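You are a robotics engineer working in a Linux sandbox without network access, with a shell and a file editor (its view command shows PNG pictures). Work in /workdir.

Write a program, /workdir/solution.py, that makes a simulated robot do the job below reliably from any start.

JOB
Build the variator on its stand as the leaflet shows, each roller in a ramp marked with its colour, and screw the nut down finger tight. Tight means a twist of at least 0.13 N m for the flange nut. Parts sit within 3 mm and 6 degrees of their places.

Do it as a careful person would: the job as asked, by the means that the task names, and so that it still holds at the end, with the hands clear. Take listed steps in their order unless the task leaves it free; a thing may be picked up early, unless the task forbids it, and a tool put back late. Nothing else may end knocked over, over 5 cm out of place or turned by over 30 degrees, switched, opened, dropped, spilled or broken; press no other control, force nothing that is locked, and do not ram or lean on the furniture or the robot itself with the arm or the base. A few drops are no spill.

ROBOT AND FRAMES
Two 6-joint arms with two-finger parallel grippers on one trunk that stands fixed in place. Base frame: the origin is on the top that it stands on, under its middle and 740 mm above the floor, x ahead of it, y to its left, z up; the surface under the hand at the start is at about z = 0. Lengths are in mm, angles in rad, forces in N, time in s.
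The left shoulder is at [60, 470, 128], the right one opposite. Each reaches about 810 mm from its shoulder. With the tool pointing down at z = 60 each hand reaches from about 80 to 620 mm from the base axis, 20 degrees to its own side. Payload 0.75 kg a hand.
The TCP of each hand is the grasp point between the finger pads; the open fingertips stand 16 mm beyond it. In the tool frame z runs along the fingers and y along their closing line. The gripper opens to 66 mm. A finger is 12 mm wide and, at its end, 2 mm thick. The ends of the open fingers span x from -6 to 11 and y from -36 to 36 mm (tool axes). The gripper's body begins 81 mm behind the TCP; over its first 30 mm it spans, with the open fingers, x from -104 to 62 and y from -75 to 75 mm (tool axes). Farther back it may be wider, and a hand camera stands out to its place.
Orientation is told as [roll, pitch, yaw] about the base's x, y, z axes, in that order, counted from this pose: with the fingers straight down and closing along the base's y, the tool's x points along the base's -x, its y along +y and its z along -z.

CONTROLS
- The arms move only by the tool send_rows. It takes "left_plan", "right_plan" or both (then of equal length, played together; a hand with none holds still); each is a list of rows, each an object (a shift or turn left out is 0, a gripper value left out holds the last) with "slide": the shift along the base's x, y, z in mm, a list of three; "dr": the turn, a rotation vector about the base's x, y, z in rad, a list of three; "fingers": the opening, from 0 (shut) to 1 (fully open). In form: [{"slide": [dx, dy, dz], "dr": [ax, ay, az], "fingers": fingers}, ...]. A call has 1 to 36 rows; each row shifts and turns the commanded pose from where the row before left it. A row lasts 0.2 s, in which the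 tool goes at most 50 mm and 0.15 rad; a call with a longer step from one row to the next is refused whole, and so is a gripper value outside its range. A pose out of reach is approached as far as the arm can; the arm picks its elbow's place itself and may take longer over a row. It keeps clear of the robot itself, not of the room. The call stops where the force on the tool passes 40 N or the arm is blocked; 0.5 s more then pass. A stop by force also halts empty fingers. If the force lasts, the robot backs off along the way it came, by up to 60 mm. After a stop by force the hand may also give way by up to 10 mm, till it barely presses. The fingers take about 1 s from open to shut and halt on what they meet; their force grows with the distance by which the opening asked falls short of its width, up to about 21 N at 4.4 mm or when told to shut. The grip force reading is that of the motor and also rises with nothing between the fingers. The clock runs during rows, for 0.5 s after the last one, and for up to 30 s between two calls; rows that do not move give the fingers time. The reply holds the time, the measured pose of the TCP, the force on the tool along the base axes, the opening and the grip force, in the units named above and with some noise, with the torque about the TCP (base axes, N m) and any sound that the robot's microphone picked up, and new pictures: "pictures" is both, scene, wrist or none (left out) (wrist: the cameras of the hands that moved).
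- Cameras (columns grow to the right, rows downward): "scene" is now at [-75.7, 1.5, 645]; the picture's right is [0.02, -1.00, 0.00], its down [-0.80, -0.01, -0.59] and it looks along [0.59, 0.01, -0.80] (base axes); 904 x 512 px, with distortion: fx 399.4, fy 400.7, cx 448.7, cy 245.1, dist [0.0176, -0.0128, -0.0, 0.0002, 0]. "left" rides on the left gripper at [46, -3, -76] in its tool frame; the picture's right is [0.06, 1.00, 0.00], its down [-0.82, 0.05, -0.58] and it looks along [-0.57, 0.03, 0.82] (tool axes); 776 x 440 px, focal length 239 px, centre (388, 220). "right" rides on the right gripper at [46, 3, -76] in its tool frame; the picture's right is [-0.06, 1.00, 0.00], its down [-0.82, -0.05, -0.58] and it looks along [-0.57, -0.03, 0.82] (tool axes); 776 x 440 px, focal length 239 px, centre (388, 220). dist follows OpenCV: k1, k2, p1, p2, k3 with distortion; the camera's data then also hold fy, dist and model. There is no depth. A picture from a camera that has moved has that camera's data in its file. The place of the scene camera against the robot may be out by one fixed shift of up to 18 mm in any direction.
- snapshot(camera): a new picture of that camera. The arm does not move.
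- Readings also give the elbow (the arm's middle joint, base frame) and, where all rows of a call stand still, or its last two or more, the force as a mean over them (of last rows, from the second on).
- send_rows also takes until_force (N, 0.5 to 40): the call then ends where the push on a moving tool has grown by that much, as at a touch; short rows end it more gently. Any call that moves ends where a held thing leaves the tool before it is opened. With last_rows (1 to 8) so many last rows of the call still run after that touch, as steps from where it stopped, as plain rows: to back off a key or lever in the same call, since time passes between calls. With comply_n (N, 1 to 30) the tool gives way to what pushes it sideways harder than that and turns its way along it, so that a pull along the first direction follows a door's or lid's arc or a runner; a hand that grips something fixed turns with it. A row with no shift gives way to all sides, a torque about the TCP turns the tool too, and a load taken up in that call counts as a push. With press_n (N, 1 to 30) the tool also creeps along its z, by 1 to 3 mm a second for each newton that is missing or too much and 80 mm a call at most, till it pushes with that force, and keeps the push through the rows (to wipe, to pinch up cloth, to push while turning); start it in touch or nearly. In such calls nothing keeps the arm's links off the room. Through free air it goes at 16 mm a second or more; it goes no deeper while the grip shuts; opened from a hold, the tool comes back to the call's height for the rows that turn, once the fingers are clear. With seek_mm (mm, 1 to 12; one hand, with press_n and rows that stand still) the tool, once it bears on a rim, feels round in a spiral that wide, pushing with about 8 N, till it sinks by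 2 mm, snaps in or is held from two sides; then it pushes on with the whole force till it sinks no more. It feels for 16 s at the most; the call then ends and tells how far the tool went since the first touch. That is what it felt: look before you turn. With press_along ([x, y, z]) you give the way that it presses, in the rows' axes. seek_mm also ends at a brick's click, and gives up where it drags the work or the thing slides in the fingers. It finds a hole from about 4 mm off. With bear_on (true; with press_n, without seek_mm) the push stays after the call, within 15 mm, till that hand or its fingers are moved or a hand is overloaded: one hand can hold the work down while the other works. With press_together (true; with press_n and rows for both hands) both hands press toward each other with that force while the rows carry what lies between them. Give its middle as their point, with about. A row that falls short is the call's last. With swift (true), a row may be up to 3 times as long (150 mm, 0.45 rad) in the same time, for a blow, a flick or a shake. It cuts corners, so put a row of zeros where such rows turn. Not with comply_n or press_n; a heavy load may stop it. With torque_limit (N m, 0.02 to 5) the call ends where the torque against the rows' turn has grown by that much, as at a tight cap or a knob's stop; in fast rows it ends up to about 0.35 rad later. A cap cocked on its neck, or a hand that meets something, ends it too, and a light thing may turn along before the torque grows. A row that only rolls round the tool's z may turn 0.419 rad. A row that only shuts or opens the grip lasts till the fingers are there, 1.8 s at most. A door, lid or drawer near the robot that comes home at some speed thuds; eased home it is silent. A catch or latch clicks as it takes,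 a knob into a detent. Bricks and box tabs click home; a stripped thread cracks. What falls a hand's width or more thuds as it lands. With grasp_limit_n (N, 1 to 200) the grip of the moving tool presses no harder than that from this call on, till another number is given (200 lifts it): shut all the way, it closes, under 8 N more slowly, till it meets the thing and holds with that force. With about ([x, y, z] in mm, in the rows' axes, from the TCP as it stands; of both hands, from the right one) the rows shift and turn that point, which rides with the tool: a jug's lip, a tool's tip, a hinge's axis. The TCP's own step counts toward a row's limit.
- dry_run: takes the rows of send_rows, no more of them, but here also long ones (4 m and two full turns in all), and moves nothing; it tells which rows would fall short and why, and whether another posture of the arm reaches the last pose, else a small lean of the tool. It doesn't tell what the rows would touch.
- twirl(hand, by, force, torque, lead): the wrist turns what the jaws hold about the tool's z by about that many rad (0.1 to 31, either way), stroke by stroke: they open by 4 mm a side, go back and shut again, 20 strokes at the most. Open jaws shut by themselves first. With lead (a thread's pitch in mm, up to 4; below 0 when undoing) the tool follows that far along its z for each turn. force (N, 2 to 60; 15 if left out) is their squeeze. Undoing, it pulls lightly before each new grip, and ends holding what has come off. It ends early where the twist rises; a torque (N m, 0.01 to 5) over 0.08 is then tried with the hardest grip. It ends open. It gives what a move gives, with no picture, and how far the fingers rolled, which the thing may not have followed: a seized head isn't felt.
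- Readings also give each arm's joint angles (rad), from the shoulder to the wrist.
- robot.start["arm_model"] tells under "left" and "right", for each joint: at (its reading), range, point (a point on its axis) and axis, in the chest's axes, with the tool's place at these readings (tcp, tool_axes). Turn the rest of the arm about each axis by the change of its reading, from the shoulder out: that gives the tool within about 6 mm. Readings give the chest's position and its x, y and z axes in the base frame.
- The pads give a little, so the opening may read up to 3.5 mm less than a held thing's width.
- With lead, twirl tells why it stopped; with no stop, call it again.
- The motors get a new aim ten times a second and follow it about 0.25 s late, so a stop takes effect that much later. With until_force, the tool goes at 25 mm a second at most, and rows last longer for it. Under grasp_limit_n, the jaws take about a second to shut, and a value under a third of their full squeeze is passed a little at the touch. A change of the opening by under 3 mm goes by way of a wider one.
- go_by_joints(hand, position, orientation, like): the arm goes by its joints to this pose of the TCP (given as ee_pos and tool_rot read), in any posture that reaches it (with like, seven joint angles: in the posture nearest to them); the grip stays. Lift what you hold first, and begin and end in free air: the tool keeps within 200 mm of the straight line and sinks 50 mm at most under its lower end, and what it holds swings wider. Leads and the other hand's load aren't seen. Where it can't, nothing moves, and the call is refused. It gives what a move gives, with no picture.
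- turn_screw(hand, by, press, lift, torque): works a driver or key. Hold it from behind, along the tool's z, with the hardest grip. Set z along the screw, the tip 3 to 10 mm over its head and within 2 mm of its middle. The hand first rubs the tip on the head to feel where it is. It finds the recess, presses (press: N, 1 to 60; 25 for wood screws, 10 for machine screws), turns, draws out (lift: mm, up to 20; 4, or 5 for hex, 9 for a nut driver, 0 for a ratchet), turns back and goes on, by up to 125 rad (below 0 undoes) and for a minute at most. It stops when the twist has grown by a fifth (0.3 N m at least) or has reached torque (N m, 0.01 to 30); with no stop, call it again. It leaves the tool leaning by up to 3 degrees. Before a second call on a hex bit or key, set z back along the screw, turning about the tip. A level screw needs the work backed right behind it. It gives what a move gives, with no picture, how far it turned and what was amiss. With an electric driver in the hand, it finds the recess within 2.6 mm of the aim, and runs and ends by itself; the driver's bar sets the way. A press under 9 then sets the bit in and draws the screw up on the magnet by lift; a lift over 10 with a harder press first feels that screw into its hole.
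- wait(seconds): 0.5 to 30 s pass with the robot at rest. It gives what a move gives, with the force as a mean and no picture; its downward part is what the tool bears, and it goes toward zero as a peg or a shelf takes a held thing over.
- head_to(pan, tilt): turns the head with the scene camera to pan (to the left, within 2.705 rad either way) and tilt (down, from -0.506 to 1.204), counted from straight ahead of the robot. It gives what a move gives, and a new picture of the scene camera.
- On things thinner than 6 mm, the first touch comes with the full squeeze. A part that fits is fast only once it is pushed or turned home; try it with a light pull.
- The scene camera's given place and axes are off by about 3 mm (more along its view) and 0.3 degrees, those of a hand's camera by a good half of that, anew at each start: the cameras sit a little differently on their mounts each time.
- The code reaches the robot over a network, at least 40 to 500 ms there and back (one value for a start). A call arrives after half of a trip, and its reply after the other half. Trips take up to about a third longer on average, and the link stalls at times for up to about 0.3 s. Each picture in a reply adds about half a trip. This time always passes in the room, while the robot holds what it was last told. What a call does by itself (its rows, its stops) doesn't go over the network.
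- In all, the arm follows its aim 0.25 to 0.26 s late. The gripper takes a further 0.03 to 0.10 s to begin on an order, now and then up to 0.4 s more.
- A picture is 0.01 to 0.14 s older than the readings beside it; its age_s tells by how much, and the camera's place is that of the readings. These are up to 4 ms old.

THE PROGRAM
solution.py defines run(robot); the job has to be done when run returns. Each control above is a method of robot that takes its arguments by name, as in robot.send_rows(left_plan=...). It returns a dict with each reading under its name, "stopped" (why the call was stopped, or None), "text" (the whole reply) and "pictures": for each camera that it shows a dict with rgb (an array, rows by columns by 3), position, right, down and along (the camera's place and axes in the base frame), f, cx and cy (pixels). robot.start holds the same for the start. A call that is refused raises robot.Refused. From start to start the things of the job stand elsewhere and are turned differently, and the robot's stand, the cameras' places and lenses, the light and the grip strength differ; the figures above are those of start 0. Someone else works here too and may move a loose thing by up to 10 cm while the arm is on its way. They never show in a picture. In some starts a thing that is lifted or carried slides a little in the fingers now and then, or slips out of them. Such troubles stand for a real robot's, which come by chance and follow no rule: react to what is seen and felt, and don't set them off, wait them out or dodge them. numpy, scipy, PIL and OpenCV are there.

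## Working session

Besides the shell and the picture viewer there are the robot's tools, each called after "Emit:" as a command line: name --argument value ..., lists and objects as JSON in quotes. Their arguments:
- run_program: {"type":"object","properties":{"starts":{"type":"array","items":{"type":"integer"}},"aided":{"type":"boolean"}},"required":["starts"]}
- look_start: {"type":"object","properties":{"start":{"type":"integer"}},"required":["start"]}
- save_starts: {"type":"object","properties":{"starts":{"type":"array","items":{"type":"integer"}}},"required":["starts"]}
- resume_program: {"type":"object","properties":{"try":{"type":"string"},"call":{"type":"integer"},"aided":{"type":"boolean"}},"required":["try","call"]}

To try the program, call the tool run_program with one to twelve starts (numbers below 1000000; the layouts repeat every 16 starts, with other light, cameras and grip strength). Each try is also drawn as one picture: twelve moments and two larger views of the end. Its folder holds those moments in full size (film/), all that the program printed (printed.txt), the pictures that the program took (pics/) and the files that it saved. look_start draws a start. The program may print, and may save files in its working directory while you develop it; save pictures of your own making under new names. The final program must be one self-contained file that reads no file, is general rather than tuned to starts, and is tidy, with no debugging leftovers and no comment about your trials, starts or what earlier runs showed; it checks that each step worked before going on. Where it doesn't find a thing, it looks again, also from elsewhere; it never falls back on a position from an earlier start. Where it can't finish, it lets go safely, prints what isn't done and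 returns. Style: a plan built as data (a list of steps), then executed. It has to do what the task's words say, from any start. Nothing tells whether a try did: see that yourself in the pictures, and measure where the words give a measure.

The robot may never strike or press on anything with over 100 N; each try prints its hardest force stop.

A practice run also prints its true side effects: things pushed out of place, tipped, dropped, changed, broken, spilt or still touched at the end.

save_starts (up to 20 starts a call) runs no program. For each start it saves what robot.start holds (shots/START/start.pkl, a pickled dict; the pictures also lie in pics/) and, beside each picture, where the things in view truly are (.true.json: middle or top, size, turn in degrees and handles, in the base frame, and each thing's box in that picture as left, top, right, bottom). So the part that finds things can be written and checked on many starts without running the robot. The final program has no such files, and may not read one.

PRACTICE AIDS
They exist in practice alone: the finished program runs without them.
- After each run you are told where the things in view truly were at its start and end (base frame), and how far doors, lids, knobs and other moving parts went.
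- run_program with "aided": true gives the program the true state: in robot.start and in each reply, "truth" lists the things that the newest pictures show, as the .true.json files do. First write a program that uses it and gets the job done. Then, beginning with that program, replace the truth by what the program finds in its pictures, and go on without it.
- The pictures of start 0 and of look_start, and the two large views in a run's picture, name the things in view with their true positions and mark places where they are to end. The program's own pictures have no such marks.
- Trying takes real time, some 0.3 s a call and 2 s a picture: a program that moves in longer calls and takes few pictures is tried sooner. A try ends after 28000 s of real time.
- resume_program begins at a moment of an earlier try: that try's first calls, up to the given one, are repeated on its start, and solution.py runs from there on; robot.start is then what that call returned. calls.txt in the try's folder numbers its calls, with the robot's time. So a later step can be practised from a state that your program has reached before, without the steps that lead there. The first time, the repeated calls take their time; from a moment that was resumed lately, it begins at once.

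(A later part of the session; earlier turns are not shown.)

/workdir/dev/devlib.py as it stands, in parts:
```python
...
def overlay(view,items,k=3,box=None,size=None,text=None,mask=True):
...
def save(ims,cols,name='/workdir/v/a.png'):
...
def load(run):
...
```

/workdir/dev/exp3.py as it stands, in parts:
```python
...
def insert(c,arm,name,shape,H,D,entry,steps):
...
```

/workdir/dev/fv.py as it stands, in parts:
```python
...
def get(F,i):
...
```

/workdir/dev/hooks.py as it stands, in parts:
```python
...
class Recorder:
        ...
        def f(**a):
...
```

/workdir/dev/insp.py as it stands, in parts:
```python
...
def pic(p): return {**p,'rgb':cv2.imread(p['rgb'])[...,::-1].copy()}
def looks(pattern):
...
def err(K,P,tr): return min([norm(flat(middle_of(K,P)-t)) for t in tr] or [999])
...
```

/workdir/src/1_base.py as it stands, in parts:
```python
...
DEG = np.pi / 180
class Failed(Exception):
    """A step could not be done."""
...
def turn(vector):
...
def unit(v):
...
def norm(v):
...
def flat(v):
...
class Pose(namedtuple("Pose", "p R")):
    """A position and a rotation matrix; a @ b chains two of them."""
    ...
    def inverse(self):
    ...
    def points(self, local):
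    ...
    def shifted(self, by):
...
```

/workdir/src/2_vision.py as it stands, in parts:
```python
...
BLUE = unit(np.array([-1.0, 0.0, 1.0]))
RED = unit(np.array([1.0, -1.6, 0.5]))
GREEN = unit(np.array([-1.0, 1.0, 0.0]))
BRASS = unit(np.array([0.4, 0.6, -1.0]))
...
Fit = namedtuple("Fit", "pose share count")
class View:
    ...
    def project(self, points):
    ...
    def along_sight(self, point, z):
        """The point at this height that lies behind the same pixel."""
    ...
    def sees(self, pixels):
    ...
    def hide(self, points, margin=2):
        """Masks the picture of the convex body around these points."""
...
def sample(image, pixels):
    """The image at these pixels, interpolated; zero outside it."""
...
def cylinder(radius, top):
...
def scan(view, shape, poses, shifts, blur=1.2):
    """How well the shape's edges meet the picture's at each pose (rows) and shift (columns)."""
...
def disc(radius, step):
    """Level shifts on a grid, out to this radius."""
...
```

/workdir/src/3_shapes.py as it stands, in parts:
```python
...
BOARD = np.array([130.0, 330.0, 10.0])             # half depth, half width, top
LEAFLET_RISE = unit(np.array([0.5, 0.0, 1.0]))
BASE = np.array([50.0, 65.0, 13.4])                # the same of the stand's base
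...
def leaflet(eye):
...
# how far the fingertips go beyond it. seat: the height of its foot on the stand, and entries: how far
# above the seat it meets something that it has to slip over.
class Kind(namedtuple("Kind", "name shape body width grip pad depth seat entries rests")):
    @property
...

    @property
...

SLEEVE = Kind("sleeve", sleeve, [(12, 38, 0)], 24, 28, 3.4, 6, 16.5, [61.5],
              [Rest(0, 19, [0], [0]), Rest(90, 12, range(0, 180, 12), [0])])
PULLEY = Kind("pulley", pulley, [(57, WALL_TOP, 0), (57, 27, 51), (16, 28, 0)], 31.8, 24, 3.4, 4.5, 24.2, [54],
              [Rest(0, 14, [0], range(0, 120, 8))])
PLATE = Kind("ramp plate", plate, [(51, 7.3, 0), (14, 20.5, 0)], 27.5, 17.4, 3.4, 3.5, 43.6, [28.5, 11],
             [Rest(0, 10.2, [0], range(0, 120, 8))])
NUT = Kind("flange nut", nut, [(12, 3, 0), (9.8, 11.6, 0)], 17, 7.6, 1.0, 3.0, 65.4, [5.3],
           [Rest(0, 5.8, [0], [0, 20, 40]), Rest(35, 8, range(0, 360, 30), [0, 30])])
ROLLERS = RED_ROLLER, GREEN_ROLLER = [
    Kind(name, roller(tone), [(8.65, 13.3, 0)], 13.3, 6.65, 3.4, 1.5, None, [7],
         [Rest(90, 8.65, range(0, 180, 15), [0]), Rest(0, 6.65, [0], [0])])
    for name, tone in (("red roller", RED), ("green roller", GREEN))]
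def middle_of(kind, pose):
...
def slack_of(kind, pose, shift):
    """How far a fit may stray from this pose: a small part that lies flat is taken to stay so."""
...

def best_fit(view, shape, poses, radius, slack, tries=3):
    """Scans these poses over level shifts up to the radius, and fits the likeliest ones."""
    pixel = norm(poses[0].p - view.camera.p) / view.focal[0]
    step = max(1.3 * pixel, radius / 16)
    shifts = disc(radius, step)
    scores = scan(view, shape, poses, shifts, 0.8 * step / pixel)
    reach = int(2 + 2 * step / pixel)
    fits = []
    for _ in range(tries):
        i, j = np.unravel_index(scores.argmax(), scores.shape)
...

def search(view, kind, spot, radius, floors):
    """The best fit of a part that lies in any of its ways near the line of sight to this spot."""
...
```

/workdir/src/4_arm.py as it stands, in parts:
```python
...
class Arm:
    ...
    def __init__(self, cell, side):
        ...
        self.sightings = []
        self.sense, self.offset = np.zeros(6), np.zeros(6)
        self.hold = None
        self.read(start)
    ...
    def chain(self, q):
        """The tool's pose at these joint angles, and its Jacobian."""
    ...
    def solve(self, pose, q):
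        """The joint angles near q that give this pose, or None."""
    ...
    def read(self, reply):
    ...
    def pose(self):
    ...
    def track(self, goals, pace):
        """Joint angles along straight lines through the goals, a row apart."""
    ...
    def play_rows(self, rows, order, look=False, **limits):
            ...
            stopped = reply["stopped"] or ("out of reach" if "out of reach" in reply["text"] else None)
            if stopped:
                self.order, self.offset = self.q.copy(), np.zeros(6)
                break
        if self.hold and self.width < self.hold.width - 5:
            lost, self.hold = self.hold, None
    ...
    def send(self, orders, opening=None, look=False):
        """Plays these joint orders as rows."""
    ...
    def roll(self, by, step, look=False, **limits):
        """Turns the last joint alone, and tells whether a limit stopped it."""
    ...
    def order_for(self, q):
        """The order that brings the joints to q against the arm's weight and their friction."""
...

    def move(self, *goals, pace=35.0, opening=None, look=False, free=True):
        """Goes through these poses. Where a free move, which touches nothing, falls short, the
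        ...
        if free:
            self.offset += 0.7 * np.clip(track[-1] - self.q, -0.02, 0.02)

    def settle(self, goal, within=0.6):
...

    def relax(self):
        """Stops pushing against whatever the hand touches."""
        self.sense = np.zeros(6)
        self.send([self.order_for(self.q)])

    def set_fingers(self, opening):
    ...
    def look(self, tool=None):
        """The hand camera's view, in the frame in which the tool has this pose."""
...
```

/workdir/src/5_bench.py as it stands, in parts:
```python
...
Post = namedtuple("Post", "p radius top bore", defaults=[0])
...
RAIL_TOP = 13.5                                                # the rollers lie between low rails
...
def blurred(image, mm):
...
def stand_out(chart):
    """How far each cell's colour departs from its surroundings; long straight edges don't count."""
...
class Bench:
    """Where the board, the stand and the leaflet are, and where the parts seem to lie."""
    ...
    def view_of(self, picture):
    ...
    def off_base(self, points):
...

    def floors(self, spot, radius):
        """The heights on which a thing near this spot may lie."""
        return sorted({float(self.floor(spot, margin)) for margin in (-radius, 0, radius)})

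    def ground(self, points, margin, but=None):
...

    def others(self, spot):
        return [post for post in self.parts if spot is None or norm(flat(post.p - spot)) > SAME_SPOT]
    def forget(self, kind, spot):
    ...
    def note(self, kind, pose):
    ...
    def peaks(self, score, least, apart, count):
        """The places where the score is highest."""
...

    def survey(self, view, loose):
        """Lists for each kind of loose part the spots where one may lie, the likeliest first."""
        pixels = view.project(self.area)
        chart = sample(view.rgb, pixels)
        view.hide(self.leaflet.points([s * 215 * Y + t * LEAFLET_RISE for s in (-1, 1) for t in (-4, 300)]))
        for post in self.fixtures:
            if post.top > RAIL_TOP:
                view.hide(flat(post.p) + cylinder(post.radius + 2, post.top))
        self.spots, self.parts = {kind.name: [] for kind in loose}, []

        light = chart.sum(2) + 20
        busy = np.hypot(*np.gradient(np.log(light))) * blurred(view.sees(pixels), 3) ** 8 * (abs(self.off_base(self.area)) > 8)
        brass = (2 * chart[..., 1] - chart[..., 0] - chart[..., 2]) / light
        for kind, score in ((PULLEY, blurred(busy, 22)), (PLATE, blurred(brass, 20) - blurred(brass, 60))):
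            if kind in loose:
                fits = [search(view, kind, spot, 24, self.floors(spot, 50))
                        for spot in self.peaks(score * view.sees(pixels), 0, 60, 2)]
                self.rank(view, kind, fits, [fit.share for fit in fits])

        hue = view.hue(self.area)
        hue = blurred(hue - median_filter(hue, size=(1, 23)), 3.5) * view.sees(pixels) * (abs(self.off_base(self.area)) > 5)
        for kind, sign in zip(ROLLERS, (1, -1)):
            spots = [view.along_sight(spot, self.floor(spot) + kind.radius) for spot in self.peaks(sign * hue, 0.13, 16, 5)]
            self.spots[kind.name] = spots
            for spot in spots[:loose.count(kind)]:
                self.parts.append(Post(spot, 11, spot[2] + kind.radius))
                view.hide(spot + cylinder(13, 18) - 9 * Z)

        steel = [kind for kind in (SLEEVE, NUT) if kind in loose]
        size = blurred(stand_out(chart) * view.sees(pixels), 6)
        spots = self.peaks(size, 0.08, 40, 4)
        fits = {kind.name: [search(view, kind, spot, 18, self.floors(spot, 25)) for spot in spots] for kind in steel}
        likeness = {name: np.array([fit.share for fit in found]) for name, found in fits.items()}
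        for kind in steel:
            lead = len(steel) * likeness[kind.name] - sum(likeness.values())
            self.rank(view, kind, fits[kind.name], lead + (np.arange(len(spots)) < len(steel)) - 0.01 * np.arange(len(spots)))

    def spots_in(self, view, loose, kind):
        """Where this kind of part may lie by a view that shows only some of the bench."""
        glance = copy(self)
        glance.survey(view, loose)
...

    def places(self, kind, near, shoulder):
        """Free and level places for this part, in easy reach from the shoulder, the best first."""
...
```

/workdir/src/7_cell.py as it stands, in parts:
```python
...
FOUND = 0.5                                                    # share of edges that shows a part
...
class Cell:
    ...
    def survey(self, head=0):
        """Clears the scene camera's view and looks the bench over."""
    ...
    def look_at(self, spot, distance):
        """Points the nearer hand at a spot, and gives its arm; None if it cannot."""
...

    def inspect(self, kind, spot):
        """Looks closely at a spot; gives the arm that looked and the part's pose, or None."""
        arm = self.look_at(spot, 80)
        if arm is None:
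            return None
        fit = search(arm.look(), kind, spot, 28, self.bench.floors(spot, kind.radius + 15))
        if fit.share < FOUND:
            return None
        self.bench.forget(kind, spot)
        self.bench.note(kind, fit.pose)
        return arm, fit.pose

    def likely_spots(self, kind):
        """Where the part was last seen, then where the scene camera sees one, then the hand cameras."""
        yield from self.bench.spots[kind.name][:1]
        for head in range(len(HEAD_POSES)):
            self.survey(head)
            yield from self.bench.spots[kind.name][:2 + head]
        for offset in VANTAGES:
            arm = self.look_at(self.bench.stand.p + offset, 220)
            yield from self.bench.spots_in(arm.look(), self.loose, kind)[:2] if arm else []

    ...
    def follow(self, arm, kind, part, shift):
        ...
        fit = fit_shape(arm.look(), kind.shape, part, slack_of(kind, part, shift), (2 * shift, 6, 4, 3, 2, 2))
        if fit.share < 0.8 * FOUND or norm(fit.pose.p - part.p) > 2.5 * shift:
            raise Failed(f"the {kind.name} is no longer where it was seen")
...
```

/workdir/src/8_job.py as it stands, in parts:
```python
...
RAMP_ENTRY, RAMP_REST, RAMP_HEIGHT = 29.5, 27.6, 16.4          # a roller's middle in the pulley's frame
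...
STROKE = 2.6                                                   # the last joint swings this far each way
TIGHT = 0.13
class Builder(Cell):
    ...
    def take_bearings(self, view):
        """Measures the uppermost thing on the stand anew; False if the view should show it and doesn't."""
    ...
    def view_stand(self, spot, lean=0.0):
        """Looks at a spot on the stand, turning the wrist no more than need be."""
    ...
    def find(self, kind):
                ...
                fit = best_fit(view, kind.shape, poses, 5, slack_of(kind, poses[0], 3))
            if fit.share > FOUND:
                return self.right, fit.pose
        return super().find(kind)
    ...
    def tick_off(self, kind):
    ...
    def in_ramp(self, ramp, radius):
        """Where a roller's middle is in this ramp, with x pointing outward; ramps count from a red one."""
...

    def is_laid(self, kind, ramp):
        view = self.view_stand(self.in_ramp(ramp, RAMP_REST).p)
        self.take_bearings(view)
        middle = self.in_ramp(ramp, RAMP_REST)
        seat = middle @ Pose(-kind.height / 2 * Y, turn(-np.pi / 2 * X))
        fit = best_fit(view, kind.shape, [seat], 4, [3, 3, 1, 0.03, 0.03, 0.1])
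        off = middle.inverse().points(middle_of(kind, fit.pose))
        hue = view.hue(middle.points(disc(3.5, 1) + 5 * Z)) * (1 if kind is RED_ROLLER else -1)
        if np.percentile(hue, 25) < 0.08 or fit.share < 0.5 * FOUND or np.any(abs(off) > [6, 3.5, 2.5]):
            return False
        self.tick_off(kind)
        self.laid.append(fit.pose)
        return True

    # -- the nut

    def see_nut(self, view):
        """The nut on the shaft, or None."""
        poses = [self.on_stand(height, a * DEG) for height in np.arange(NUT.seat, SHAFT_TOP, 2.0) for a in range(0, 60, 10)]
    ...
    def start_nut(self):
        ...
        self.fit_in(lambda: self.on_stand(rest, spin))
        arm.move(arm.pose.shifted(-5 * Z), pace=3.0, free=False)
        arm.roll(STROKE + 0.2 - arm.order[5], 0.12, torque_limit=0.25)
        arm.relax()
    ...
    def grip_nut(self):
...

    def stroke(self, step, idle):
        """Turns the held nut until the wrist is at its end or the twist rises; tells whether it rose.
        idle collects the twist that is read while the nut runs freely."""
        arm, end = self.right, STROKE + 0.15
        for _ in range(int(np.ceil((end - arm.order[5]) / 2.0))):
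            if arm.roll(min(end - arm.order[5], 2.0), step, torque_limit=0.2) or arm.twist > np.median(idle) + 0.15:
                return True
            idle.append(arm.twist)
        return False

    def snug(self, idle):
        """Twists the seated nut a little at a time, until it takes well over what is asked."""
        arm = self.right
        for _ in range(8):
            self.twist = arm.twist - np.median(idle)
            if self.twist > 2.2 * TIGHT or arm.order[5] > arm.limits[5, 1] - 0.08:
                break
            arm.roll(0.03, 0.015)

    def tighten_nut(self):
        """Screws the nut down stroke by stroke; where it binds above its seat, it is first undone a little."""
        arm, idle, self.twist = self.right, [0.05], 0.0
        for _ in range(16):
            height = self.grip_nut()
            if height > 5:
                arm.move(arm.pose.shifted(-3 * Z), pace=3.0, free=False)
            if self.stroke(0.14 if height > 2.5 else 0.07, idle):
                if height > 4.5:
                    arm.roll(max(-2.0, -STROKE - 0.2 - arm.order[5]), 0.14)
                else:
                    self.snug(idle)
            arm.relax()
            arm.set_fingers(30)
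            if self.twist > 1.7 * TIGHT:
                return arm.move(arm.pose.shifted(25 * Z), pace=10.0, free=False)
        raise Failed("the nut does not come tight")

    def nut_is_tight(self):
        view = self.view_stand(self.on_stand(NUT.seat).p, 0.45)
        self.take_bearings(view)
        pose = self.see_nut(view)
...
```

```bash
cd /workdir; python - <<'E'
def sub(f,a,b,n=1):
    s=open('src/'+f).read(); assert s.count(a)>=1,(f,a); open('src/'+f,'w').write(s.replace(a,b))
# A
sub('4_arm.py',"        self.sense, self.offset = np.zeros(6), np.zeros(6)\n","        self.sense = np.zeros(6)                                # the way each joint last went\n        self.offset = self.usual = np.zeros(6)                  # what the orders lacked lately, and on average\n")
sub('4_arm.py',"""            if stopped:
                self.order, self.offset = self.q.copy(), np.zeros(6)
                break
""","""            if stopped:
                self.order = self.resting_order()
                break
""")
sub('4_arm.py',"""    def move(self, *goals""",'''    def resting_order(self):
        """The order that holds the arm where it is, pushing no way; a stop leaves it with this one."""
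        self.sense, self.offset = np.zeros(6), self.usual
        return self.order_for(self.q)

    def move(self, *goals''')
sub('4_arm.py',"""            self.offset += 0.7 * np.clip(track[-1] - self.q, -0.02, 0.02)
""","""            self.offset = self.offset + 0.7 * np.clip(track[-1] - self.q, -0.02, 0.02)
            self.usual = self.usual + 0.15 * (self.offset - self.usual)
""")
sub('4_arm.py','''    def relax(self):
        """Stops pushing against whatever the hand touches."""
        self.sense = np.zeros(6)
        self.send([self.order_for(self.q)])
''','''    def relax(self, down=0.0):
        """Stops pushing against whatever the hand touches, but for aiming this far down."""
        sinking = np.linalg.solve(self.chain(self.q)[1], np.r_[-down * Z, np.zeros(3)])
        self.send([self.resting_order() + sinking])
''')
# B
sub('2_vision.py',"RED = unit(np.array([1.0, -1.6, 0.5]))\nGREEN = unit(np.array([-1.0, 1.0, 0.0]))","RED = 1.3 * unit(np.array([1.0, -1.6, 0.5]))                   # these two show faintly, and count for more\nGREEN = 2.4 * unit(np.array([-1.0, 1.0, 0.0]))")
# D
sub('3_shapes.py','''def best_fit(view, shape, poses, radius, slack, tries=3):
    """Scans these poses over level shifts up to the radius, and fits the likeliest ones."""
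    pixel = norm(poses[0].p - view.camera.p) / view.focal[0]
    step = max(1.3 * pixel, radius / 16)
    shifts = disc(radius, step)
    scores = scan(view, shape, poses, shifts, 0.8 * step / pixel)
    reach = int(2 + 2 * step / pixel)
    fits = []
    for _ in range(tries):''','''def best_fit(view, shape, poses, radius, slack, allowed=None):
    """Scans these poses over the allowed level shifts up to the radius, and fits the likeliest ones."""
    pixel = norm(poses[0].p - view.camera.p) / view.focal[0]
    step = max(1.3 * pixel, radius / 26)
    shifts = disc(radius, step)
    if allowed:
        shifts = shifts[allowed(shifts)]
    if len(shifts) == 0:
        return Fit(poses[0], 0.0, 0)
    scores = scan(view, shape, poses, shifts, 0.8 * step / pixel)
    reach = int(2 + 2 * step / pixel)
    fits = []
    for _ in range(3):''')
s=open('src/3_shapes.py').read(); s=s[:s.index('def search')]+'''def search(view, kind, spot, radius, floors, bears=None):
    """The best fit of a part that lies in any of its ways near the line of sight to this spot.
    bears tells at which points one of the floors is to be reckoned with."""
    fits = []
    for rest, floor in product(kind.rests, floors):
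        middle = view.along_sight(spot, floor + rest.lift)
        turns = [turn(a * DEG * Z) @ turn(rest.tilt * DEG * Y) @ turn(b * DEG * Z)
                 for a in rest.headings for b in rest.spins]
        poses = [Pose(middle - R[:, 2] * kind.height / 2, R) for R in turns]
        allowed = bears and (lambda shifts: bears(floor, middle + shifts))
        fits.append(best_fit(view, kind.shape, poses, radius, slack_of(kind, poses[0], 8), allowed))
    return max(fits, key=lambda fit: fit.share)
'''; open('src/3_shapes.py','w').write(s)
sub('5_bench.py','''    def floors(self, spot, radius):
        """The heights on which a thing near this spot may lie."""
        return sorted({float(self.floor(spot, margin)) for margin in (-radius, 0, radius)})
''','''    def bears(self, height, points):
        """Whether a thing with its middle over these points may lie at this height."""
        return (self.floor(points, -7) <= height) & (height <= self.floor(points, 7))
''')
sub('5_bench.py','''    def others(self, spot):''','''    def hide_leaflet(self, view):
        view.hide(self.leaflet.points([s * 215 * Y + t * LEAFLET_RISE for s in (-1, 1) for t in (-3, 300)]))

    def search(self, view, kind, spot, radius):
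        return search(view, kind, spot, radius, [0, BOARD[2], BOARD[2] + BASE[2]], self.bears)

    def others(self, spot):''')
sub('5_bench.py',"        view.hide(self.leaflet.points([s * 215 * Y + t * LEAFLET_RISE for s in (-1, 1) for t in (-4, 300)]))\n","        self.hide_leaflet(view)\n")
sub('5_bench.py',"""                fits = [search(view, kind, spot, 24, self.floors(spot, 50))
                        for spot in self.peaks(score * view.sees(pixels), 0, 60, 2)]""","""                fits = [self.search(view, kind, spot, 24) for spot in self.peaks(score * view.sees(pixels), 0, 60, 2)]""")
sub('5_bench.py',"search(view, kind, spot, 18, self.floors(spot, 25))","self.search(view, kind, spot, 24)")
s=open('src/7_cell.py').read()
a=s.index('    def inspect'); b=s.index('    def likely_spots')
s=s[:a]+'''    def inspect(self, kind, spot):
        """Looks closely at a spot, and again if the part seems to lie off it; gives the arm that
        looked and the part's pose, or None."""
        seen = spot
        for radius in (48, 20):
            aim, arm = seen, self.look_at(seen, 80)
            if arm is None:
                return None
            view = arm.look()
            self.bench.hide_leaflet(view)
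            fit = self.bench.search(view, kind, aim, radius)
            seen = middle_of(kind, fit.pose)
            if fit.share < 0.8 * FOUND or norm(flat(seen - aim)) < 18:
                break
        if fit.share < (FOUND if kind.radius > 20 else 1.25 * FOUND):
            return None
        self.bench.forget(kind, spot)
        self.bench.note(kind, fit.pose)
        return arm, fit.pose

'''+s[b:]; open('src/7_cell.py','w').write(s)
# C, E
s=open('src/8_job.py').read()
a=s.index('    def is_laid'); b=s.index('    # -- the nut')
s=s[:a]+'''    def is_laid(self, kind, ramp):
        """The roller's colour has to show in the ramp: with its outline, or else from two sides."""
        for lean in (0.0, 0.35):
            view = self.view_stand(self.in_ramp(ramp, RAMP_REST).p, lean)
            self.take_bearings(view)
            middle = self.in_ramp(ramp, RAMP_REST)
            hue = view.hue(middle.points(disc(3.5, 1) + 6 * Z)) * (1 if kind is RED_ROLLER else -1)
            if np.percentile(hue, 25) < 0.08:
                return False
            seat = middle @ Pose(-kind.height / 2 * Y, turn(-np.pi / 2 * X))
            fit = best_fit(view, kind.shape, [seat], 4, [3, 3, 1, 0.03, 0.03, 0.1])
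            if fit.share > FOUND and np.all(abs(middle.inverse().points(middle_of(kind, fit.pose))) < [4, 3.5, 2.5]):
                break
        self.tick_off(kind)
        self.laid.append(seat)
        return True

'''+s[b:]
a=s.index('    def stroke'); b=s.index('    def nut_is_tight')
s=s[:a]+'''    def stroke(self, step, idle):
        """Turns the held nut until the wrist is at its end or the twist rises; tells whether it rose.
        idle collects the twist that is read while the nut runs freely."""
        arm, end = self.right, STROKE + 0.15
        for _ in range(int(np.ceil((end - arm.order[5]) / 2.0))):
            stopped = arm.roll(min(end - arm.order[5], 2.0), step, torque_limit=0.2)
            if arm.width < NUT.width - 5:
                return False
            if stopped or arm.twist > np.median(idle) + 0.14:
                return True
            idle.append(arm.twist)
        return False

    def snug(self, idle):
        """Twists the seated nut a little at a time; the mean of three readings counts as its twist."""
        arm, readings = self.right, []
        while len(readings) < 8 and self.twist < 2 * TIGHT and arm.order[5] < arm.limits[5, 1] - 0.08:
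            arm.roll(0.03, 0.015)
            readings.append(arm.twist - np.median(idle))
            self.twist = max(self.twist, sum(readings[-3:]) / 3)

    def tighten_nut(self):
        """Screws the nut down stroke by stroke; where it binds above its seat, it is first undone a little."""
        arm, idle, self.twist, snugged = self.right, [0.05], 0.0, 0
        for _ in range(16):
            height = self.grip_nut()
            arm.relax(down=5.0 if height > 5 else 3.0)
            if self.stroke(0.14 if height > 2.5 else 0.07, idle):
                if height > 4.5:
                    arm.roll(max(-2.0, -STROKE - 0.2 - arm.order[5]), 0.14)
                else:
                    self.snug(idle)
                    snugged += 1
            arm.relax()
            arm.set_fingers(30)
            if self.twist > (1.35 if snugged < 3 else 1) * TIGHT:
                return arm.move(arm.pose.shifted(25 * Z), pace=10.0, free=False)
        raise Failed("the nut does not come tight")

'''+s[b:]
s=s.replace("""        arm.move(arm.pose.shifted(-5 * Z), pace=3.0, free=False)
        arm.roll(STROKE + 0.2""","""        arm.relax(down=8.0)
        arm.roll(STROKE + 0.2""")
open('src/8_job.py','w').write(s)
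E
python dev/sv2.py 019_start3 019_start7 019_start25 022_start32 022_start33 022_start34 022_start36 022_start38 022_start40 022_start42 022_start44
cat > dev/insp2.py <<'E'
from insp import *
for d,i,b,v,K,spot,P,share,tr in looks(['019_start[1-9]*','022_*']):
    b.hide_leaflet(v); t=time.time(); f=b.search(v,K,spot,48); t=time.time()-t
    e=err(K,f.pose,tr); off=round(min([norm(flat(spot-t)) for t in tr] or [999]))
    if (e>8 and f.share>.45) or (off<60 and f.share<.72) or (e>8 and off<60): print(d,i,K.name,'old %.2f new %.2f n%d err %.0f off %d t%.1f'%(share,f.share,f.count,e,off,t),f.pose.p)
E
python dev/insp2.py
```

```text
019_start3 3.3s [-11.   4.]  leeve 1 ulley 1 plate 0 e nut 295 [3, 3]
019_start7 3.9s [-2.  8.]  leeve 1 ulley 1 plate 1 e nut 1 [3, 4]
019_start25 4.0s [-2. -3.]  leeve 31 ulley 2 plate 1 e nut 2 [3, 3]
022_start32 3.8s [-4. -5.]  leeve 3 ulley 3 plate 2 e nut 1 [3, 3]
022_start33 4.6s [-8.  6.]  leeve 4 ulley 3 plate 1 e nut 6 [3, 3]
022_start34 3.6s [13. -4.]  leeve 1 ulley 0 plate 2 e nut 1 [3, 3]
022_start36 3.8s [ 8. -3.]  leeve 6 ulley 1 plate 2 e nut 1 [3, 3]
022_start38 4.0s [ -6. -15.]  leeve 47 ulley 1 plate 2 e nut 2 [3, 3]
022_start40 3.9s [-1. 14.]  leeve 1 ulley 2 plate 2 e nut 2 [3, 3]
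022_start42 4.0s [9. 2.]  leeve 3 ulley 2 plate 2 e nut 2 [3, 3]
022_start44 4.5s [-4.  7.]  leeve 1 ulley 1 plate 1 e nut 1 [3, 3]
019_start13 85 ramp plate old 0.55 new 0.56 n162 err 4 off 5 t0.7 [ 272.48 -411.88    5.97]
019_start21 59 red roller old 0.70 new 0.70 n44 err 2 off 6 t0.3 [ 246.19 -255.27   18.75]
019_start25 12 sleeve old 0.34 new 0.72 n82 err 4 off 39 t0.6 [445.43 134.92  11.3 ]
019_start25 63 green roller old 0.70 new 0.70 n44 err 1 off 4 t0.3 [ 242.62 -329.49   18.47]
019_start25 80 green roller old 0.73 new 0.70 n44 err 0 off 3 t0.3 [ 243.61 -205.42   18.75]
019_start7 55 red roller old 0.68 new 0.70 n44 err 1 off 6 t0.2 [ 297.78 -193.72   18.57]
022_start34 58 red roller old 0.66 new 0.68 n44 err 3 off 6 t0.2 [ 310.87 -207.03   17.64]
022_start34 172 green roller old 0.66 new 0.70 n44 err 5 off 4 t0.2 [ 310.49 -270.61   17.53]
022_start36 88 ramp plate old 0.69 new 0.70 n163 err 2 off 2 t0.7 [ 414.37 -348.49    9.28]
022_start38 12 sleeve old 0.44 new 0.41 n82 err 4 off 38 t0.6 [436.68  74.45   9.37]
022_start38 21 sleeve old 0.36 new 0.48 n118 err 297 off 281 t0.5 [ 412.47 -238.72   22.15]
022_start38 22 sleeve old 0.56 new 0.70 n82 err 4 off 49 t0.5 [435.68  73.11  11.29]
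022_start38 25 sleeve old 0.38 new 0.72 n81 err 4 off 46 t0.5 [435.73  73.13  11.26]
022_start40 55 red roller old 0.70 new 0.70 n44 err 0 off 5 t0.2 [ 299.77 -187.54   18.2 ]
```

```bash
cd /workdir; python - <<'E'
def sub(f,a,b,n=1):
    s=open('src/'+f).read(); assert s.count(a)>=1,(f,a); open('src/'+f,'w').write(s.replace(a,b))
sub('7_cell.py',"if fit.share < 0.8 * FOUND or norm(flat(seen - aim)) < 18:","if fit.share < 0.6 * kind.proof or norm(flat(seen - aim)) < 18:")
sub('7_cell.py',"if fit.share < (FOUND if kind.radius > 20 else 1.25 * FOUND):","if fit.share < kind.proof:")
sub('7_cell.py',"if fit.share < 0.8 * FOUND or norm(fit.pose.p - part.p) > 2.5 * shift:","if fit.share < 0.7 * kind.proof or norm(fit.pose.p - part.p) > 2.5 * shift:")
sub('3_shapes.py',"above the seat it meets something that it has to slip over.\n","above the seat it meets something that it has to slip over. proof: the share of its edges that has\n# to be found before a thing is taken for it.\n")
sub('3_shapes.py','seat entries rests"','seat entries proof rests"')
sub('3_shapes.py',"16.5, [61.5],","16.5, [61.5], 0.62,")
sub('3_shapes.py',"24.2, [54],","24.2, [54], 0.42,")
sub('3_shapes.py',"[28.5, 11],","[28.5, 11], 0.42,")
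sub('3_shapes.py',"65.4, [5.3],","65.4, [5.3], 0.62,")
sub('3_shapes.py',"None, [7],","None, [7], 0.52,")
sub('8_job.py',"            if fit.share > FOUND:\n                return self.right, fit.pose","            if fit.share > kind.proof:\n                return self.right, fit.pose")
E
for k in "ramp plate" pulley sleeve "flange nut" nut covered_pulley sleeved_stand; do echo -n "$k: "; cat runs/022_start{32,33,36,40,42,44}/out.txt runs/019_start{3,7,11,13,14,21,25}/out.txt | grep -E "#[0-9]+ $k fit" | grep -v " n[0-9] \| n[1-3][0-9] " | grep -o "sh[0-9.]*" | sort | tr -d 'sh' | awk '{a[NR]=$1} END{for(i=1;i<=14;i++)printf "%s ",a[i]; print "... med",a[int(NR/2)],NR}'; done
cat > dev/sv3.py <<'E'
import sys; sys.path.insert(0,'dev')
from insp import *
np.set_printoptions(precision=0); ims=[]
for d in sys.argv[1:]:
    st,log=pickle.load(open('runs/'+d+'/rec.pkl','rb')); r=next(r for n,a,r in log if n=='head_to')
    p=pic(r['pictures']['scene']); b=Bench(p); v=b.view_of(p); S=Bench.search; out=[]
    def spy(self,view,kind,spot,radius):
        f=S(self,view,kind,spot,radius)
        if kind in(SLEEVE,NUT): out.append((kind,spot,f))
        return f
    Bench.search=spy; b.survey(v,[SLEEVE,PULLEY,PLATE,NUT]+3*ROLLERS); Bench.search=S
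    for k,s,f in out:
        print(d,k.name,s[:2],middle_of(k,f.pose),'t%.0f %.2f'%(f.pose.tilt/DEG,f.share)); ims.append(overlay(v,[(k.shape,f.pose)],size=150,mask=False))
save(ims,8)
E
python dev/sv3.py 019_start3 022_start38
```

```text
ramp plate: 0.17 0.55 0.69 0.76 0.78 0.79 0.79 0.80 0.83 0.84 0.88 0.88 0.93 0.95 ... med 0.80 16
pulley: 0.06 0.07 0.07 0.09 0.10 0.14 0.18 0.21 0.51 0.52 0.53 0.53 0.54 0.54 ... med 0.81 373
sleeve: 0.34 0.36 0.38 0.54 0.56 0.60 0.60 0.61 0.61 0.62 0.63 0.64 0.65 0.66 ... med 0.85 150
flange nut: 0.90 0.92 0.92 0.92 0.94 0.94 0.94 0.94 0.96 0.96 0.97 0.99 0.99 0.99 ... med 0.94 17
nut: 0.56 0.62 0.63 0.63 0.64 0.67 0.68 0.69 0.69 0.70 0.71 0.71 0.72 0.72 ... med 0.87 209
covered_pulley: 0.25 0.31 0.34 0.50 0.50 0.53 0.55 0.55 0.55 0.56 0.56 0.57 0.57 0.58 ... med 0.74 159
sleeved_stand: 0.70 0.79 0.84 0.84 0.84 0.85 0.85 0.88 0.89 0.92 0.93 0.93 0.93 0.94 ... med 0.94 31
019_start3 sleeve [ 172. -206.] [ 163. -198.   19.] t0 0.86
019_start3 sleeve [ 462. -158.] [ 462. -175.   22.] t90 0.65
019_start3 sleeve [ 226. -224.] [ 207. -239.   22.] t90 0.46
019_start3 sleeve [414.  18.] [413.  17.  22.] t90 0.43
019_start3 flange nut [ 172. -206.] [ 175. -206.    8.] t35 0.78
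019_start3 flange nut [ 462. -158.] [ 454. -148.   18.] t33 0.58
019_start3 flange nut [ 226. -224.] [ 233. -221.   18.] t41 0.83
019_start3 flange nut [414.  18.] [409.  14.  18.] t37 0.53
022_start38 sleeve [464.  80.] [479.  82.  12.] t90 0.82
022_start38 sleeve [ 431. -198.] [ 414. -190.   29.] t0 0.43
022_start38 sleeve [424.  74.] [427.  82.  22.] t90 0.80
022_start38 sleeve [236. 247.] [212. 236.  22.] t90 0.51
022_start38 flange nut [464.  80.] [469.  80.   8.] t34 0.70
022_start38 flange nut [ 431. -198.] [ 431. -198.   16.] t0 0.78
022_start38 flange nut [424.  74.] [423.  69.  18.] t34 0.46
022_start38 flange nut [236. 247.] [217. 252.   7.] t44 0.51
```

View /workdir/v/a.png

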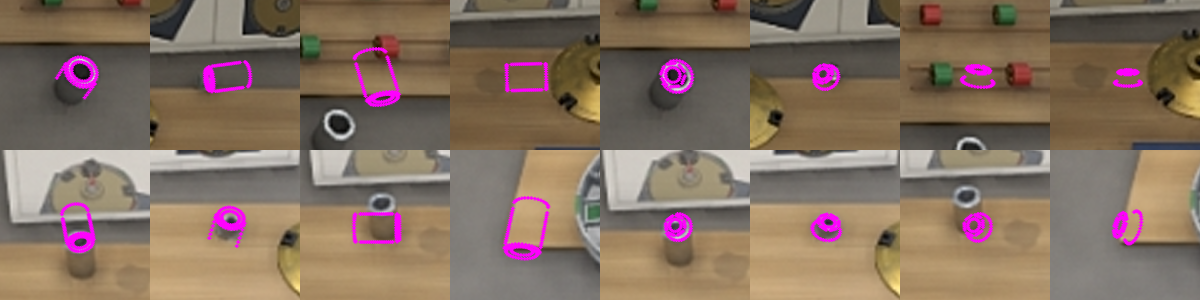

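```bash
cd /workdir; python - <<'E'
s=open('src/5_bench.py').read()
a=s.index('    def survey'); b=s.index('    def places')
s=s[:a]+'''    def survey(self, view, loose):
        """Lists for each kind of loose part the spots where one may lie, the likeliest first."""
        self.hide_leaflet(view)
        for post in self.fixtures:
            if post.top > RAIL_TOP:
                view.hide(flat(post.p) + cylinder(post.radius + 2, post.top))
        self.spots, self.parts = {kind.name: [] for kind in loose}, []
        chart = sample(view.rgb, view.project(self.area))
        self.spot_discs(view, chart, loose)
        self.spot_rollers(view, loose)
        self.spot_steel(view, chart, [kind for kind in (SLEEVE, NUT) if kind in loose])

    def in_sight(self, view, off_base):
        """The cells of the chart that the view shows, at least this far from the stand's base's edge."""
        return view.sees(view.project(self.area)) * (abs(self.off_base(self.area)) >= off_base)

    def spot_discs(self, view, chart, loose):
        """The pulley is the busiest patch of the chart, and the ramp plate the most brassy one."""
        light = chart.sum(2) + 20
        busy = np.hypot(*np.gradient(np.log(light))) * blurred(self.in_sight(view, 4), 3) ** 8
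        brass = (2 * chart[..., 1] - chart[..., 0] - chart[..., 2]) / light
        for kind, score in ((PULLEY, blurred(busy, 22)), (PLATE, blurred(brass, 20) - blurred(brass, 60))):
            spots = self.peaks(score * self.in_sight(view, 0), 0, 60, 2) if kind in loose else []
            fits = sorted((self.search(view, kind, spot, 24) for spot in spots), key=lambda fit: -fit.share)
            self.spots[kind.name] = [middle_of(kind, fit.pose) for fit in fits]
            for fit in fits[:1]:
                self.note(kind, fit.pose)
                view.hide(fit.pose.points(cylinder(kind.radius, kind.height)))

    def spot_rollers(self, view, loose):
        hue = view.hue(self.area)
        hue = blurred(hue - median_filter(hue, size=(1, 23)), 3.5) * self.in_sight(view, 5)
        for kind, sign in zip(ROLLERS, (1, -1)):
            blots = self.peaks(sign * hue, 0.13, 16, 5)
            self.spots[kind.name] = [view.along_sight(blot, self.floor(blot) + kind.radius) for blot in blots]
            for spot in self.spots[kind.name][:loose.count(kind)]:
                self.parts.append(Post(spot, 11, spot[2] + kind.radius))
                view.hide(spot + cylinder(13, 18) - 9 * Z)

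    def spot_steel(self, view, chart, kinds):
        """The sleeve and the nut are the strongest blots that are left; their shapes tell which is which."""
        blots = self.peaks(blurred(stand_out(chart) * self.in_sight(view, 0), 6), 0.08, 40, 4)
        ranks = list(range(len(blots)))
        if len(kinds) == 2 and len(blots) > 1:
            leads = [self.search(view, SLEEVE, blot, 20).share - self.search(view, NUT, blot, 20).share
                     for blot in blots[:2]]
            ranks[:2] = np.argsort(leads)[::-1]
        for kind in kinds:
            spots = [view.along_sight(blots[i], self.floor(blots[i]) + kind.height / 2) for i in ranks]
            self.spots[kind.name] = spots
            self.parts += [Post(spot, kind.radius + 8, spot[2] + kind.height / 2) for spot in spots[:1]]
            ranks[:2] = ranks[:2][::-1]

    def spots_in(self, view, loose, kind):
        """Where this kind of part may lie by a view that shows only some of the bench."""
        glance = copy(self)
        glance.survey(view, loose)
        return glance.spots[kind.name]

'''+s[b:]
open('src/5_bench.py','w').write(s)
E
python dev/sv2.py 019_start{3,7,11,13,14,21,25} 022_start{32,33,34,36,38,40,42,44}; grep -E "covered_pulley.*sh0.[23]" runs/019_*/out.txt runs/022*/out.txt | cut -c1-150
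```

```text
019_start3 2.9s [-11.   4.]  leeve 294 ulley 1 plate 0 e nut 296 [3, 3]
019_start7 3.4s [-2.  8.]  leeve 12 ulley 1 plate 1 e nut 3 [3, 4]
019_start11 3.2s [-9. -3.]  leeve 11 ulley 2 plate 0 e nut 7 [3, 3]
019_start13 3.2s [14.  4.]  leeve 16 ulley 2 plate 5 e nut 10 [3, 3]
019_start14 2.8s [10. -4.]  leeve 28 ulley 1 plate 1 e nut 6 [3, 3]
019_start21 3.5s [2. 8.]  leeve 14 ulley 1 plate 2 e nut 0 [3, 3]
019_start25 3.8s [-2. -3.]  leeve 22 ulley 2 plate 1 e nut 5 [3, 3]
022_start32 3.2s [-4. -5.]  leeve 18 ulley 3 plate 2 e nut 3 [3, 3]
022_start33 3.7s [-8.  6.]  leeve 10 ulley 3 plate 1 e nut 6 [3, 3]
022_start34 2.8s [13. -4.]  leeve 14 ulley 0 plate 2 e nut 1 [3, 3]
022_start36 3.2s [ 8. -3.]  leeve 16 ulley 1 plate 2 e nut 1 [3, 3]
022_start38 3.1s [ -6. -15.]  leeve 23 ulley 1 plate 2 e nut 7 [3, 3]
022_start40 3.0s [-1. 14.]  leeve 9 ulley 2 plate 2 e nut 2 [3, 3]
022_start42 3.2s [9. 2.]  leeve 11 ulley 2 plate 2 e nut 2 [3, 3]
022_start44 3.6s [-4.  7.]  leeve 14 ulley 1 plate 1 e nut 2 [3, 3]
runs/022_start33/out.txt: 717 348      #139 covered_pulley fit[288.4 -48.   53.2]<t0 y34> sh0.34 n256 d [ 0.6  2.6 -0.7]
runs/022_start36/out.txt: 602 343      #134 covered_pulley fit[304.3 -64.   52.6]<t0 y37> sh0.25 n238 d [-0.6 -0.8 -0.4]
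runs/022_start40/out.txt: 574 316      #135 covered_pulley fit[295.2 -46.1  54. ]<t0 y37> sh0.31 n241 d [-0.3 -1.3  1.2]
```

```bash
cd /workdir; grep -A3 -E "covered_pulley.*sh0.[23]" runs/022*/out.txt | cut -c6-150; cat > dev/sv4.py <<'E'
from insp import *
for d in sorted(glob.glob('runs/019_start[1-9]*')+glob.glob('runs/022_*')):
    st,log=pickle.load(open(d+'/rec.pkl','rb')); r=next(r for n,a,r in log if n=='head_to')
    T={t['name']:np.array(t['centre']) for q in [x[2] for x in log[:12][::-1]]+[r] for t in q.get('truth') or []}
    p=pic(r['pictures']['scene']); b=Bench(p); v=b.view_of(p); S=Bench.search; out=[]; off=flat(b.stand.p-T['variator stand'])
    def spy(self,view,kind,spot,radius):
        f=S(self,view,kind,spot,radius)
        if kind in(SLEEVE,NUT): out.append((kind,spot,f))
        return f
    Bench.search=spy; b.survey(v,[SLEEVE,PULLEY,PLATE,NUT]+3*ROLLERS); Bench.search=S
    print(d[5:],'sleeve first' if norm(flat(out[0][1]-off-T['steel sleeve']))<50 else 'nut first',np.array([f.share for _,_,f in out]),end=' | ')
print()
for d,i,b,v,K,spot,P,share,tr in looks(['019_start[1-9]*','022_*']):
    if K is SLEEVE and share>.5: print('%.2f/%.2f'%(share,b.search(v,NUT,middle_of(K,P),14).share),end=' ')
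E
python dev/sv4.py; C=2 S=600 python dev/fv.py 022_start36 134f 022_start40 135f
```

```text
022_start33/out.txt: 717 348      #139 covered_pulley fit[288.4 -48.   53.2]<t0 y34> sh0.34 n256 d [ 0.6  2.6 -0.7]
022_start33/out.txt- 717 348      #140 covered_pulley fit[288.7 -45.2  54. ]<t0 y32> sh0.78 n255 d [0.9 5.4 0. ]
022_start33/out.txt- 717 348      #141 nut fit[289.4 -45.4  78.3]<t0 y70> sh0.83 n71 d [ 0.6 -0.2  2.6]
022_start33/out.txt- 725 352      settle ->  [ 0.   0.8 -0.2]

022_start36/out.txt: 602 343      #134 covered_pulley fit[304.3 -64.   52.6]<t0 y37> sh0.25 n238 d [-0.6 -0.8 -0.4]
022_start36/out.txt- 602 343      #135 covered_pulley fit[302.8 -67.5  53. ]<t0 y34> sh0.63 n241 d [-2.  -4.3 -0. ]
022_start36/out.txt- 602 343      #136 nut fit[302.3 -66.9  75.2]<t0 y59> sh0.87 n70 d [-0.5  0.6  0.4]
022_start36/out.txt- 604 345      settle ->  [ 0.1 -0.8  0.6]

022_start40/out.txt: 574 316      #135 covered_pulley fit[295.2 -46.1  54. ]<t0 y37> sh0.31 n241 d [-0.3 -1.3  1.2]
022_start40/out.txt- 574 316      #136 covered_pulley fit[294.  -47.9  52.7]<t0 y35> sh0.80 n239 d [-1.4 -3.1 -0.1]
022_start40/out.txt- 574 316      #137 nut fit[293.9 -48.3  76.6]<t0 y54> sh0.89 n71 d [-0.1 -0.4  2.1]
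022_start40/out.txt- 577 318      settle ->  [-0.4  0.   0.6]
019_start11 sleeve first [0.71 0.62 0.49 0.81] | 019_start13 sleeve first [0.68 0.71 0.49 0.85] | 019_start14 sleeve first [0.7  0.62 0.59 0.76] | 019_start21 nut first [0.64 1.   0.76 0.71] | 019_start25 nut first [0.53 0.88 0.8  0.75] | 019_start3 sleeve first [0.86 0.78 0.65 0.58] | 019_start7 nut first [0.64 0.92 0.7  0.5 ] | 022_start32 nut first [0.69 0.99 0.66 0.59] | 022_start33 sleeve first [0.82 0.67 0.59 0.79] | 022_start34 nut first [0.65 0.99 0.69 0.68] | 022_start36 sleeve first [0.73 0.61 0.53 0.76] | 022_start38 sleeve first [0.82 0.7  0.43 0.78] | 022_start40 nut first [0.64 1.   0.86 0.65] | 022_start42 nut first [0.62 0.97 0.87 0.74] | 022_start44 nut first [0.63 0.97 0.8  0.63] | 
0.83/0.51 0.80/0.55 0.83/0.49 0.88/0.56 0.83/0.58 0.84/0.55 0.85/0.56 0.84/0.54 0.80/0.58 0.83/0.51 0.84/0.57 0.77/0.49 0.85/0.53 0.90/0.49 0.82/0.48 0.85/0.56 0.85/0.60 0.84/0.56 0.78/0.54 0.73/0.56 0.57/0.94 0.56/0.47 0.81/0.62 0.80/0.46 0.81/0.51 0.85/0.47 0.89/0.51 0.88/0.53 0.84/0.58 0.88/0.56 
```

View /workdir/v/a.png

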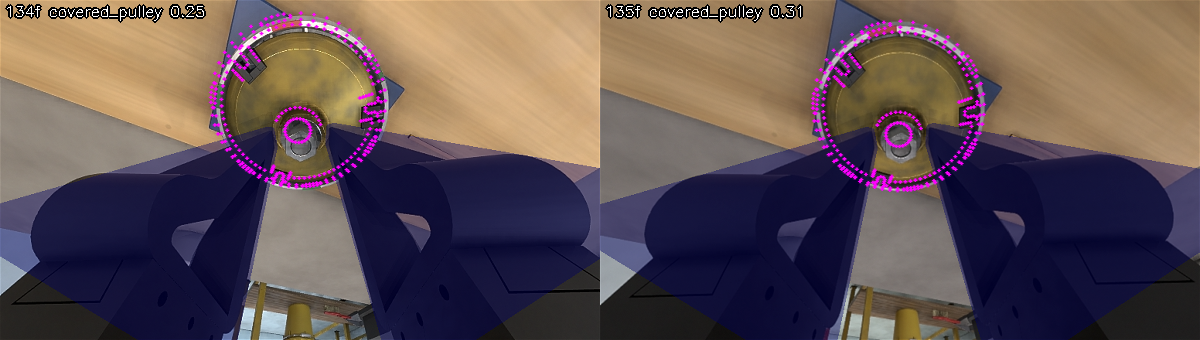

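```bash
cd /workdir; python - <<'E'
def sub(f,a,b,n=1):
    s=open('src/'+f).read(); assert s.count(a)>=1,(f,a); open('src/'+f,'w').write(s.replace(a,b))
sub('7_cell.py',"        if fit.share < kind.proof:\n","        if fit.share < kind.proof or (kind is SLEEVE and self.bench.search(view, NUT, seen, 14).share > fit.share):\n")
sub('5_bench.py',"""            leads = [self.search(view, SLEEVE, blot, 20).share - self.search(view, NUT, blot, 20).share
                     for blot in blots[:2]]
            ranks[:2] = np.argsort(leads)[::-1]
""","""            first, second = (self.search(view, SLEEVE, blot, 24).share - self.search(view, NUT, blot, 24).share
                             for blot in blots[:2])
            ranks[:2] = [1, 0] if second > first + 0.1 else [0, 1]
""")
sub('5_bench.py',"Post(spot, kind.radius + 8, spot[2] + kind.height / 2) for spot in spots[:1]]","Post(spot, kind.radius + 8, self.floor(spot) + kinds[0].height) for spot in spots[:1]]")
E
sed -i 's/say(name,.->.,show(r) if r is not None else ..,/say(name,"->",show(r) if r is not None and name!="roll" else "",/' dev/hooks.py
cat > dev/sum.sh <<'E'
#!/bin/sh
for d in /workdir/runs/$1*; do echo "== ${d##*/} feel_in:$(grep -c 'feel_in \[' $d/out.txt) grips:$(grep -c 'grip_nut ->' $d/out.txt) surveys:$(grep -c 'survey ->' $d/out.txt) $(tail -2 $d/out.txt | tr '\n' ' ' | cut -c1-110)"; grep -E "FAILED|STOPPED|SOUND|Traceback|Error|-> False" $d/out.txt | grep -v "torque grew" | awk '{k=$1 $3; if(k!=p)print; p=k}' | cut -c1-110 | head -${2:-8}; done
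E
chmod +x dev/sum.sh; python dev/sv2.py 019_start3 022_start40; dev/build.sh; mkdir -p v/src_023; cp src/* v/src_023
```

```text
019_start3 3.3s [-11.   4.]  leeve 8 ulley 1 plate 0 e nut 1 [3, 3]
022_start40 3.3s [-1. 14.]  leeve 9 ulley 2 plate 2 e nut 2 [3, 3]
1890 solution.py
```

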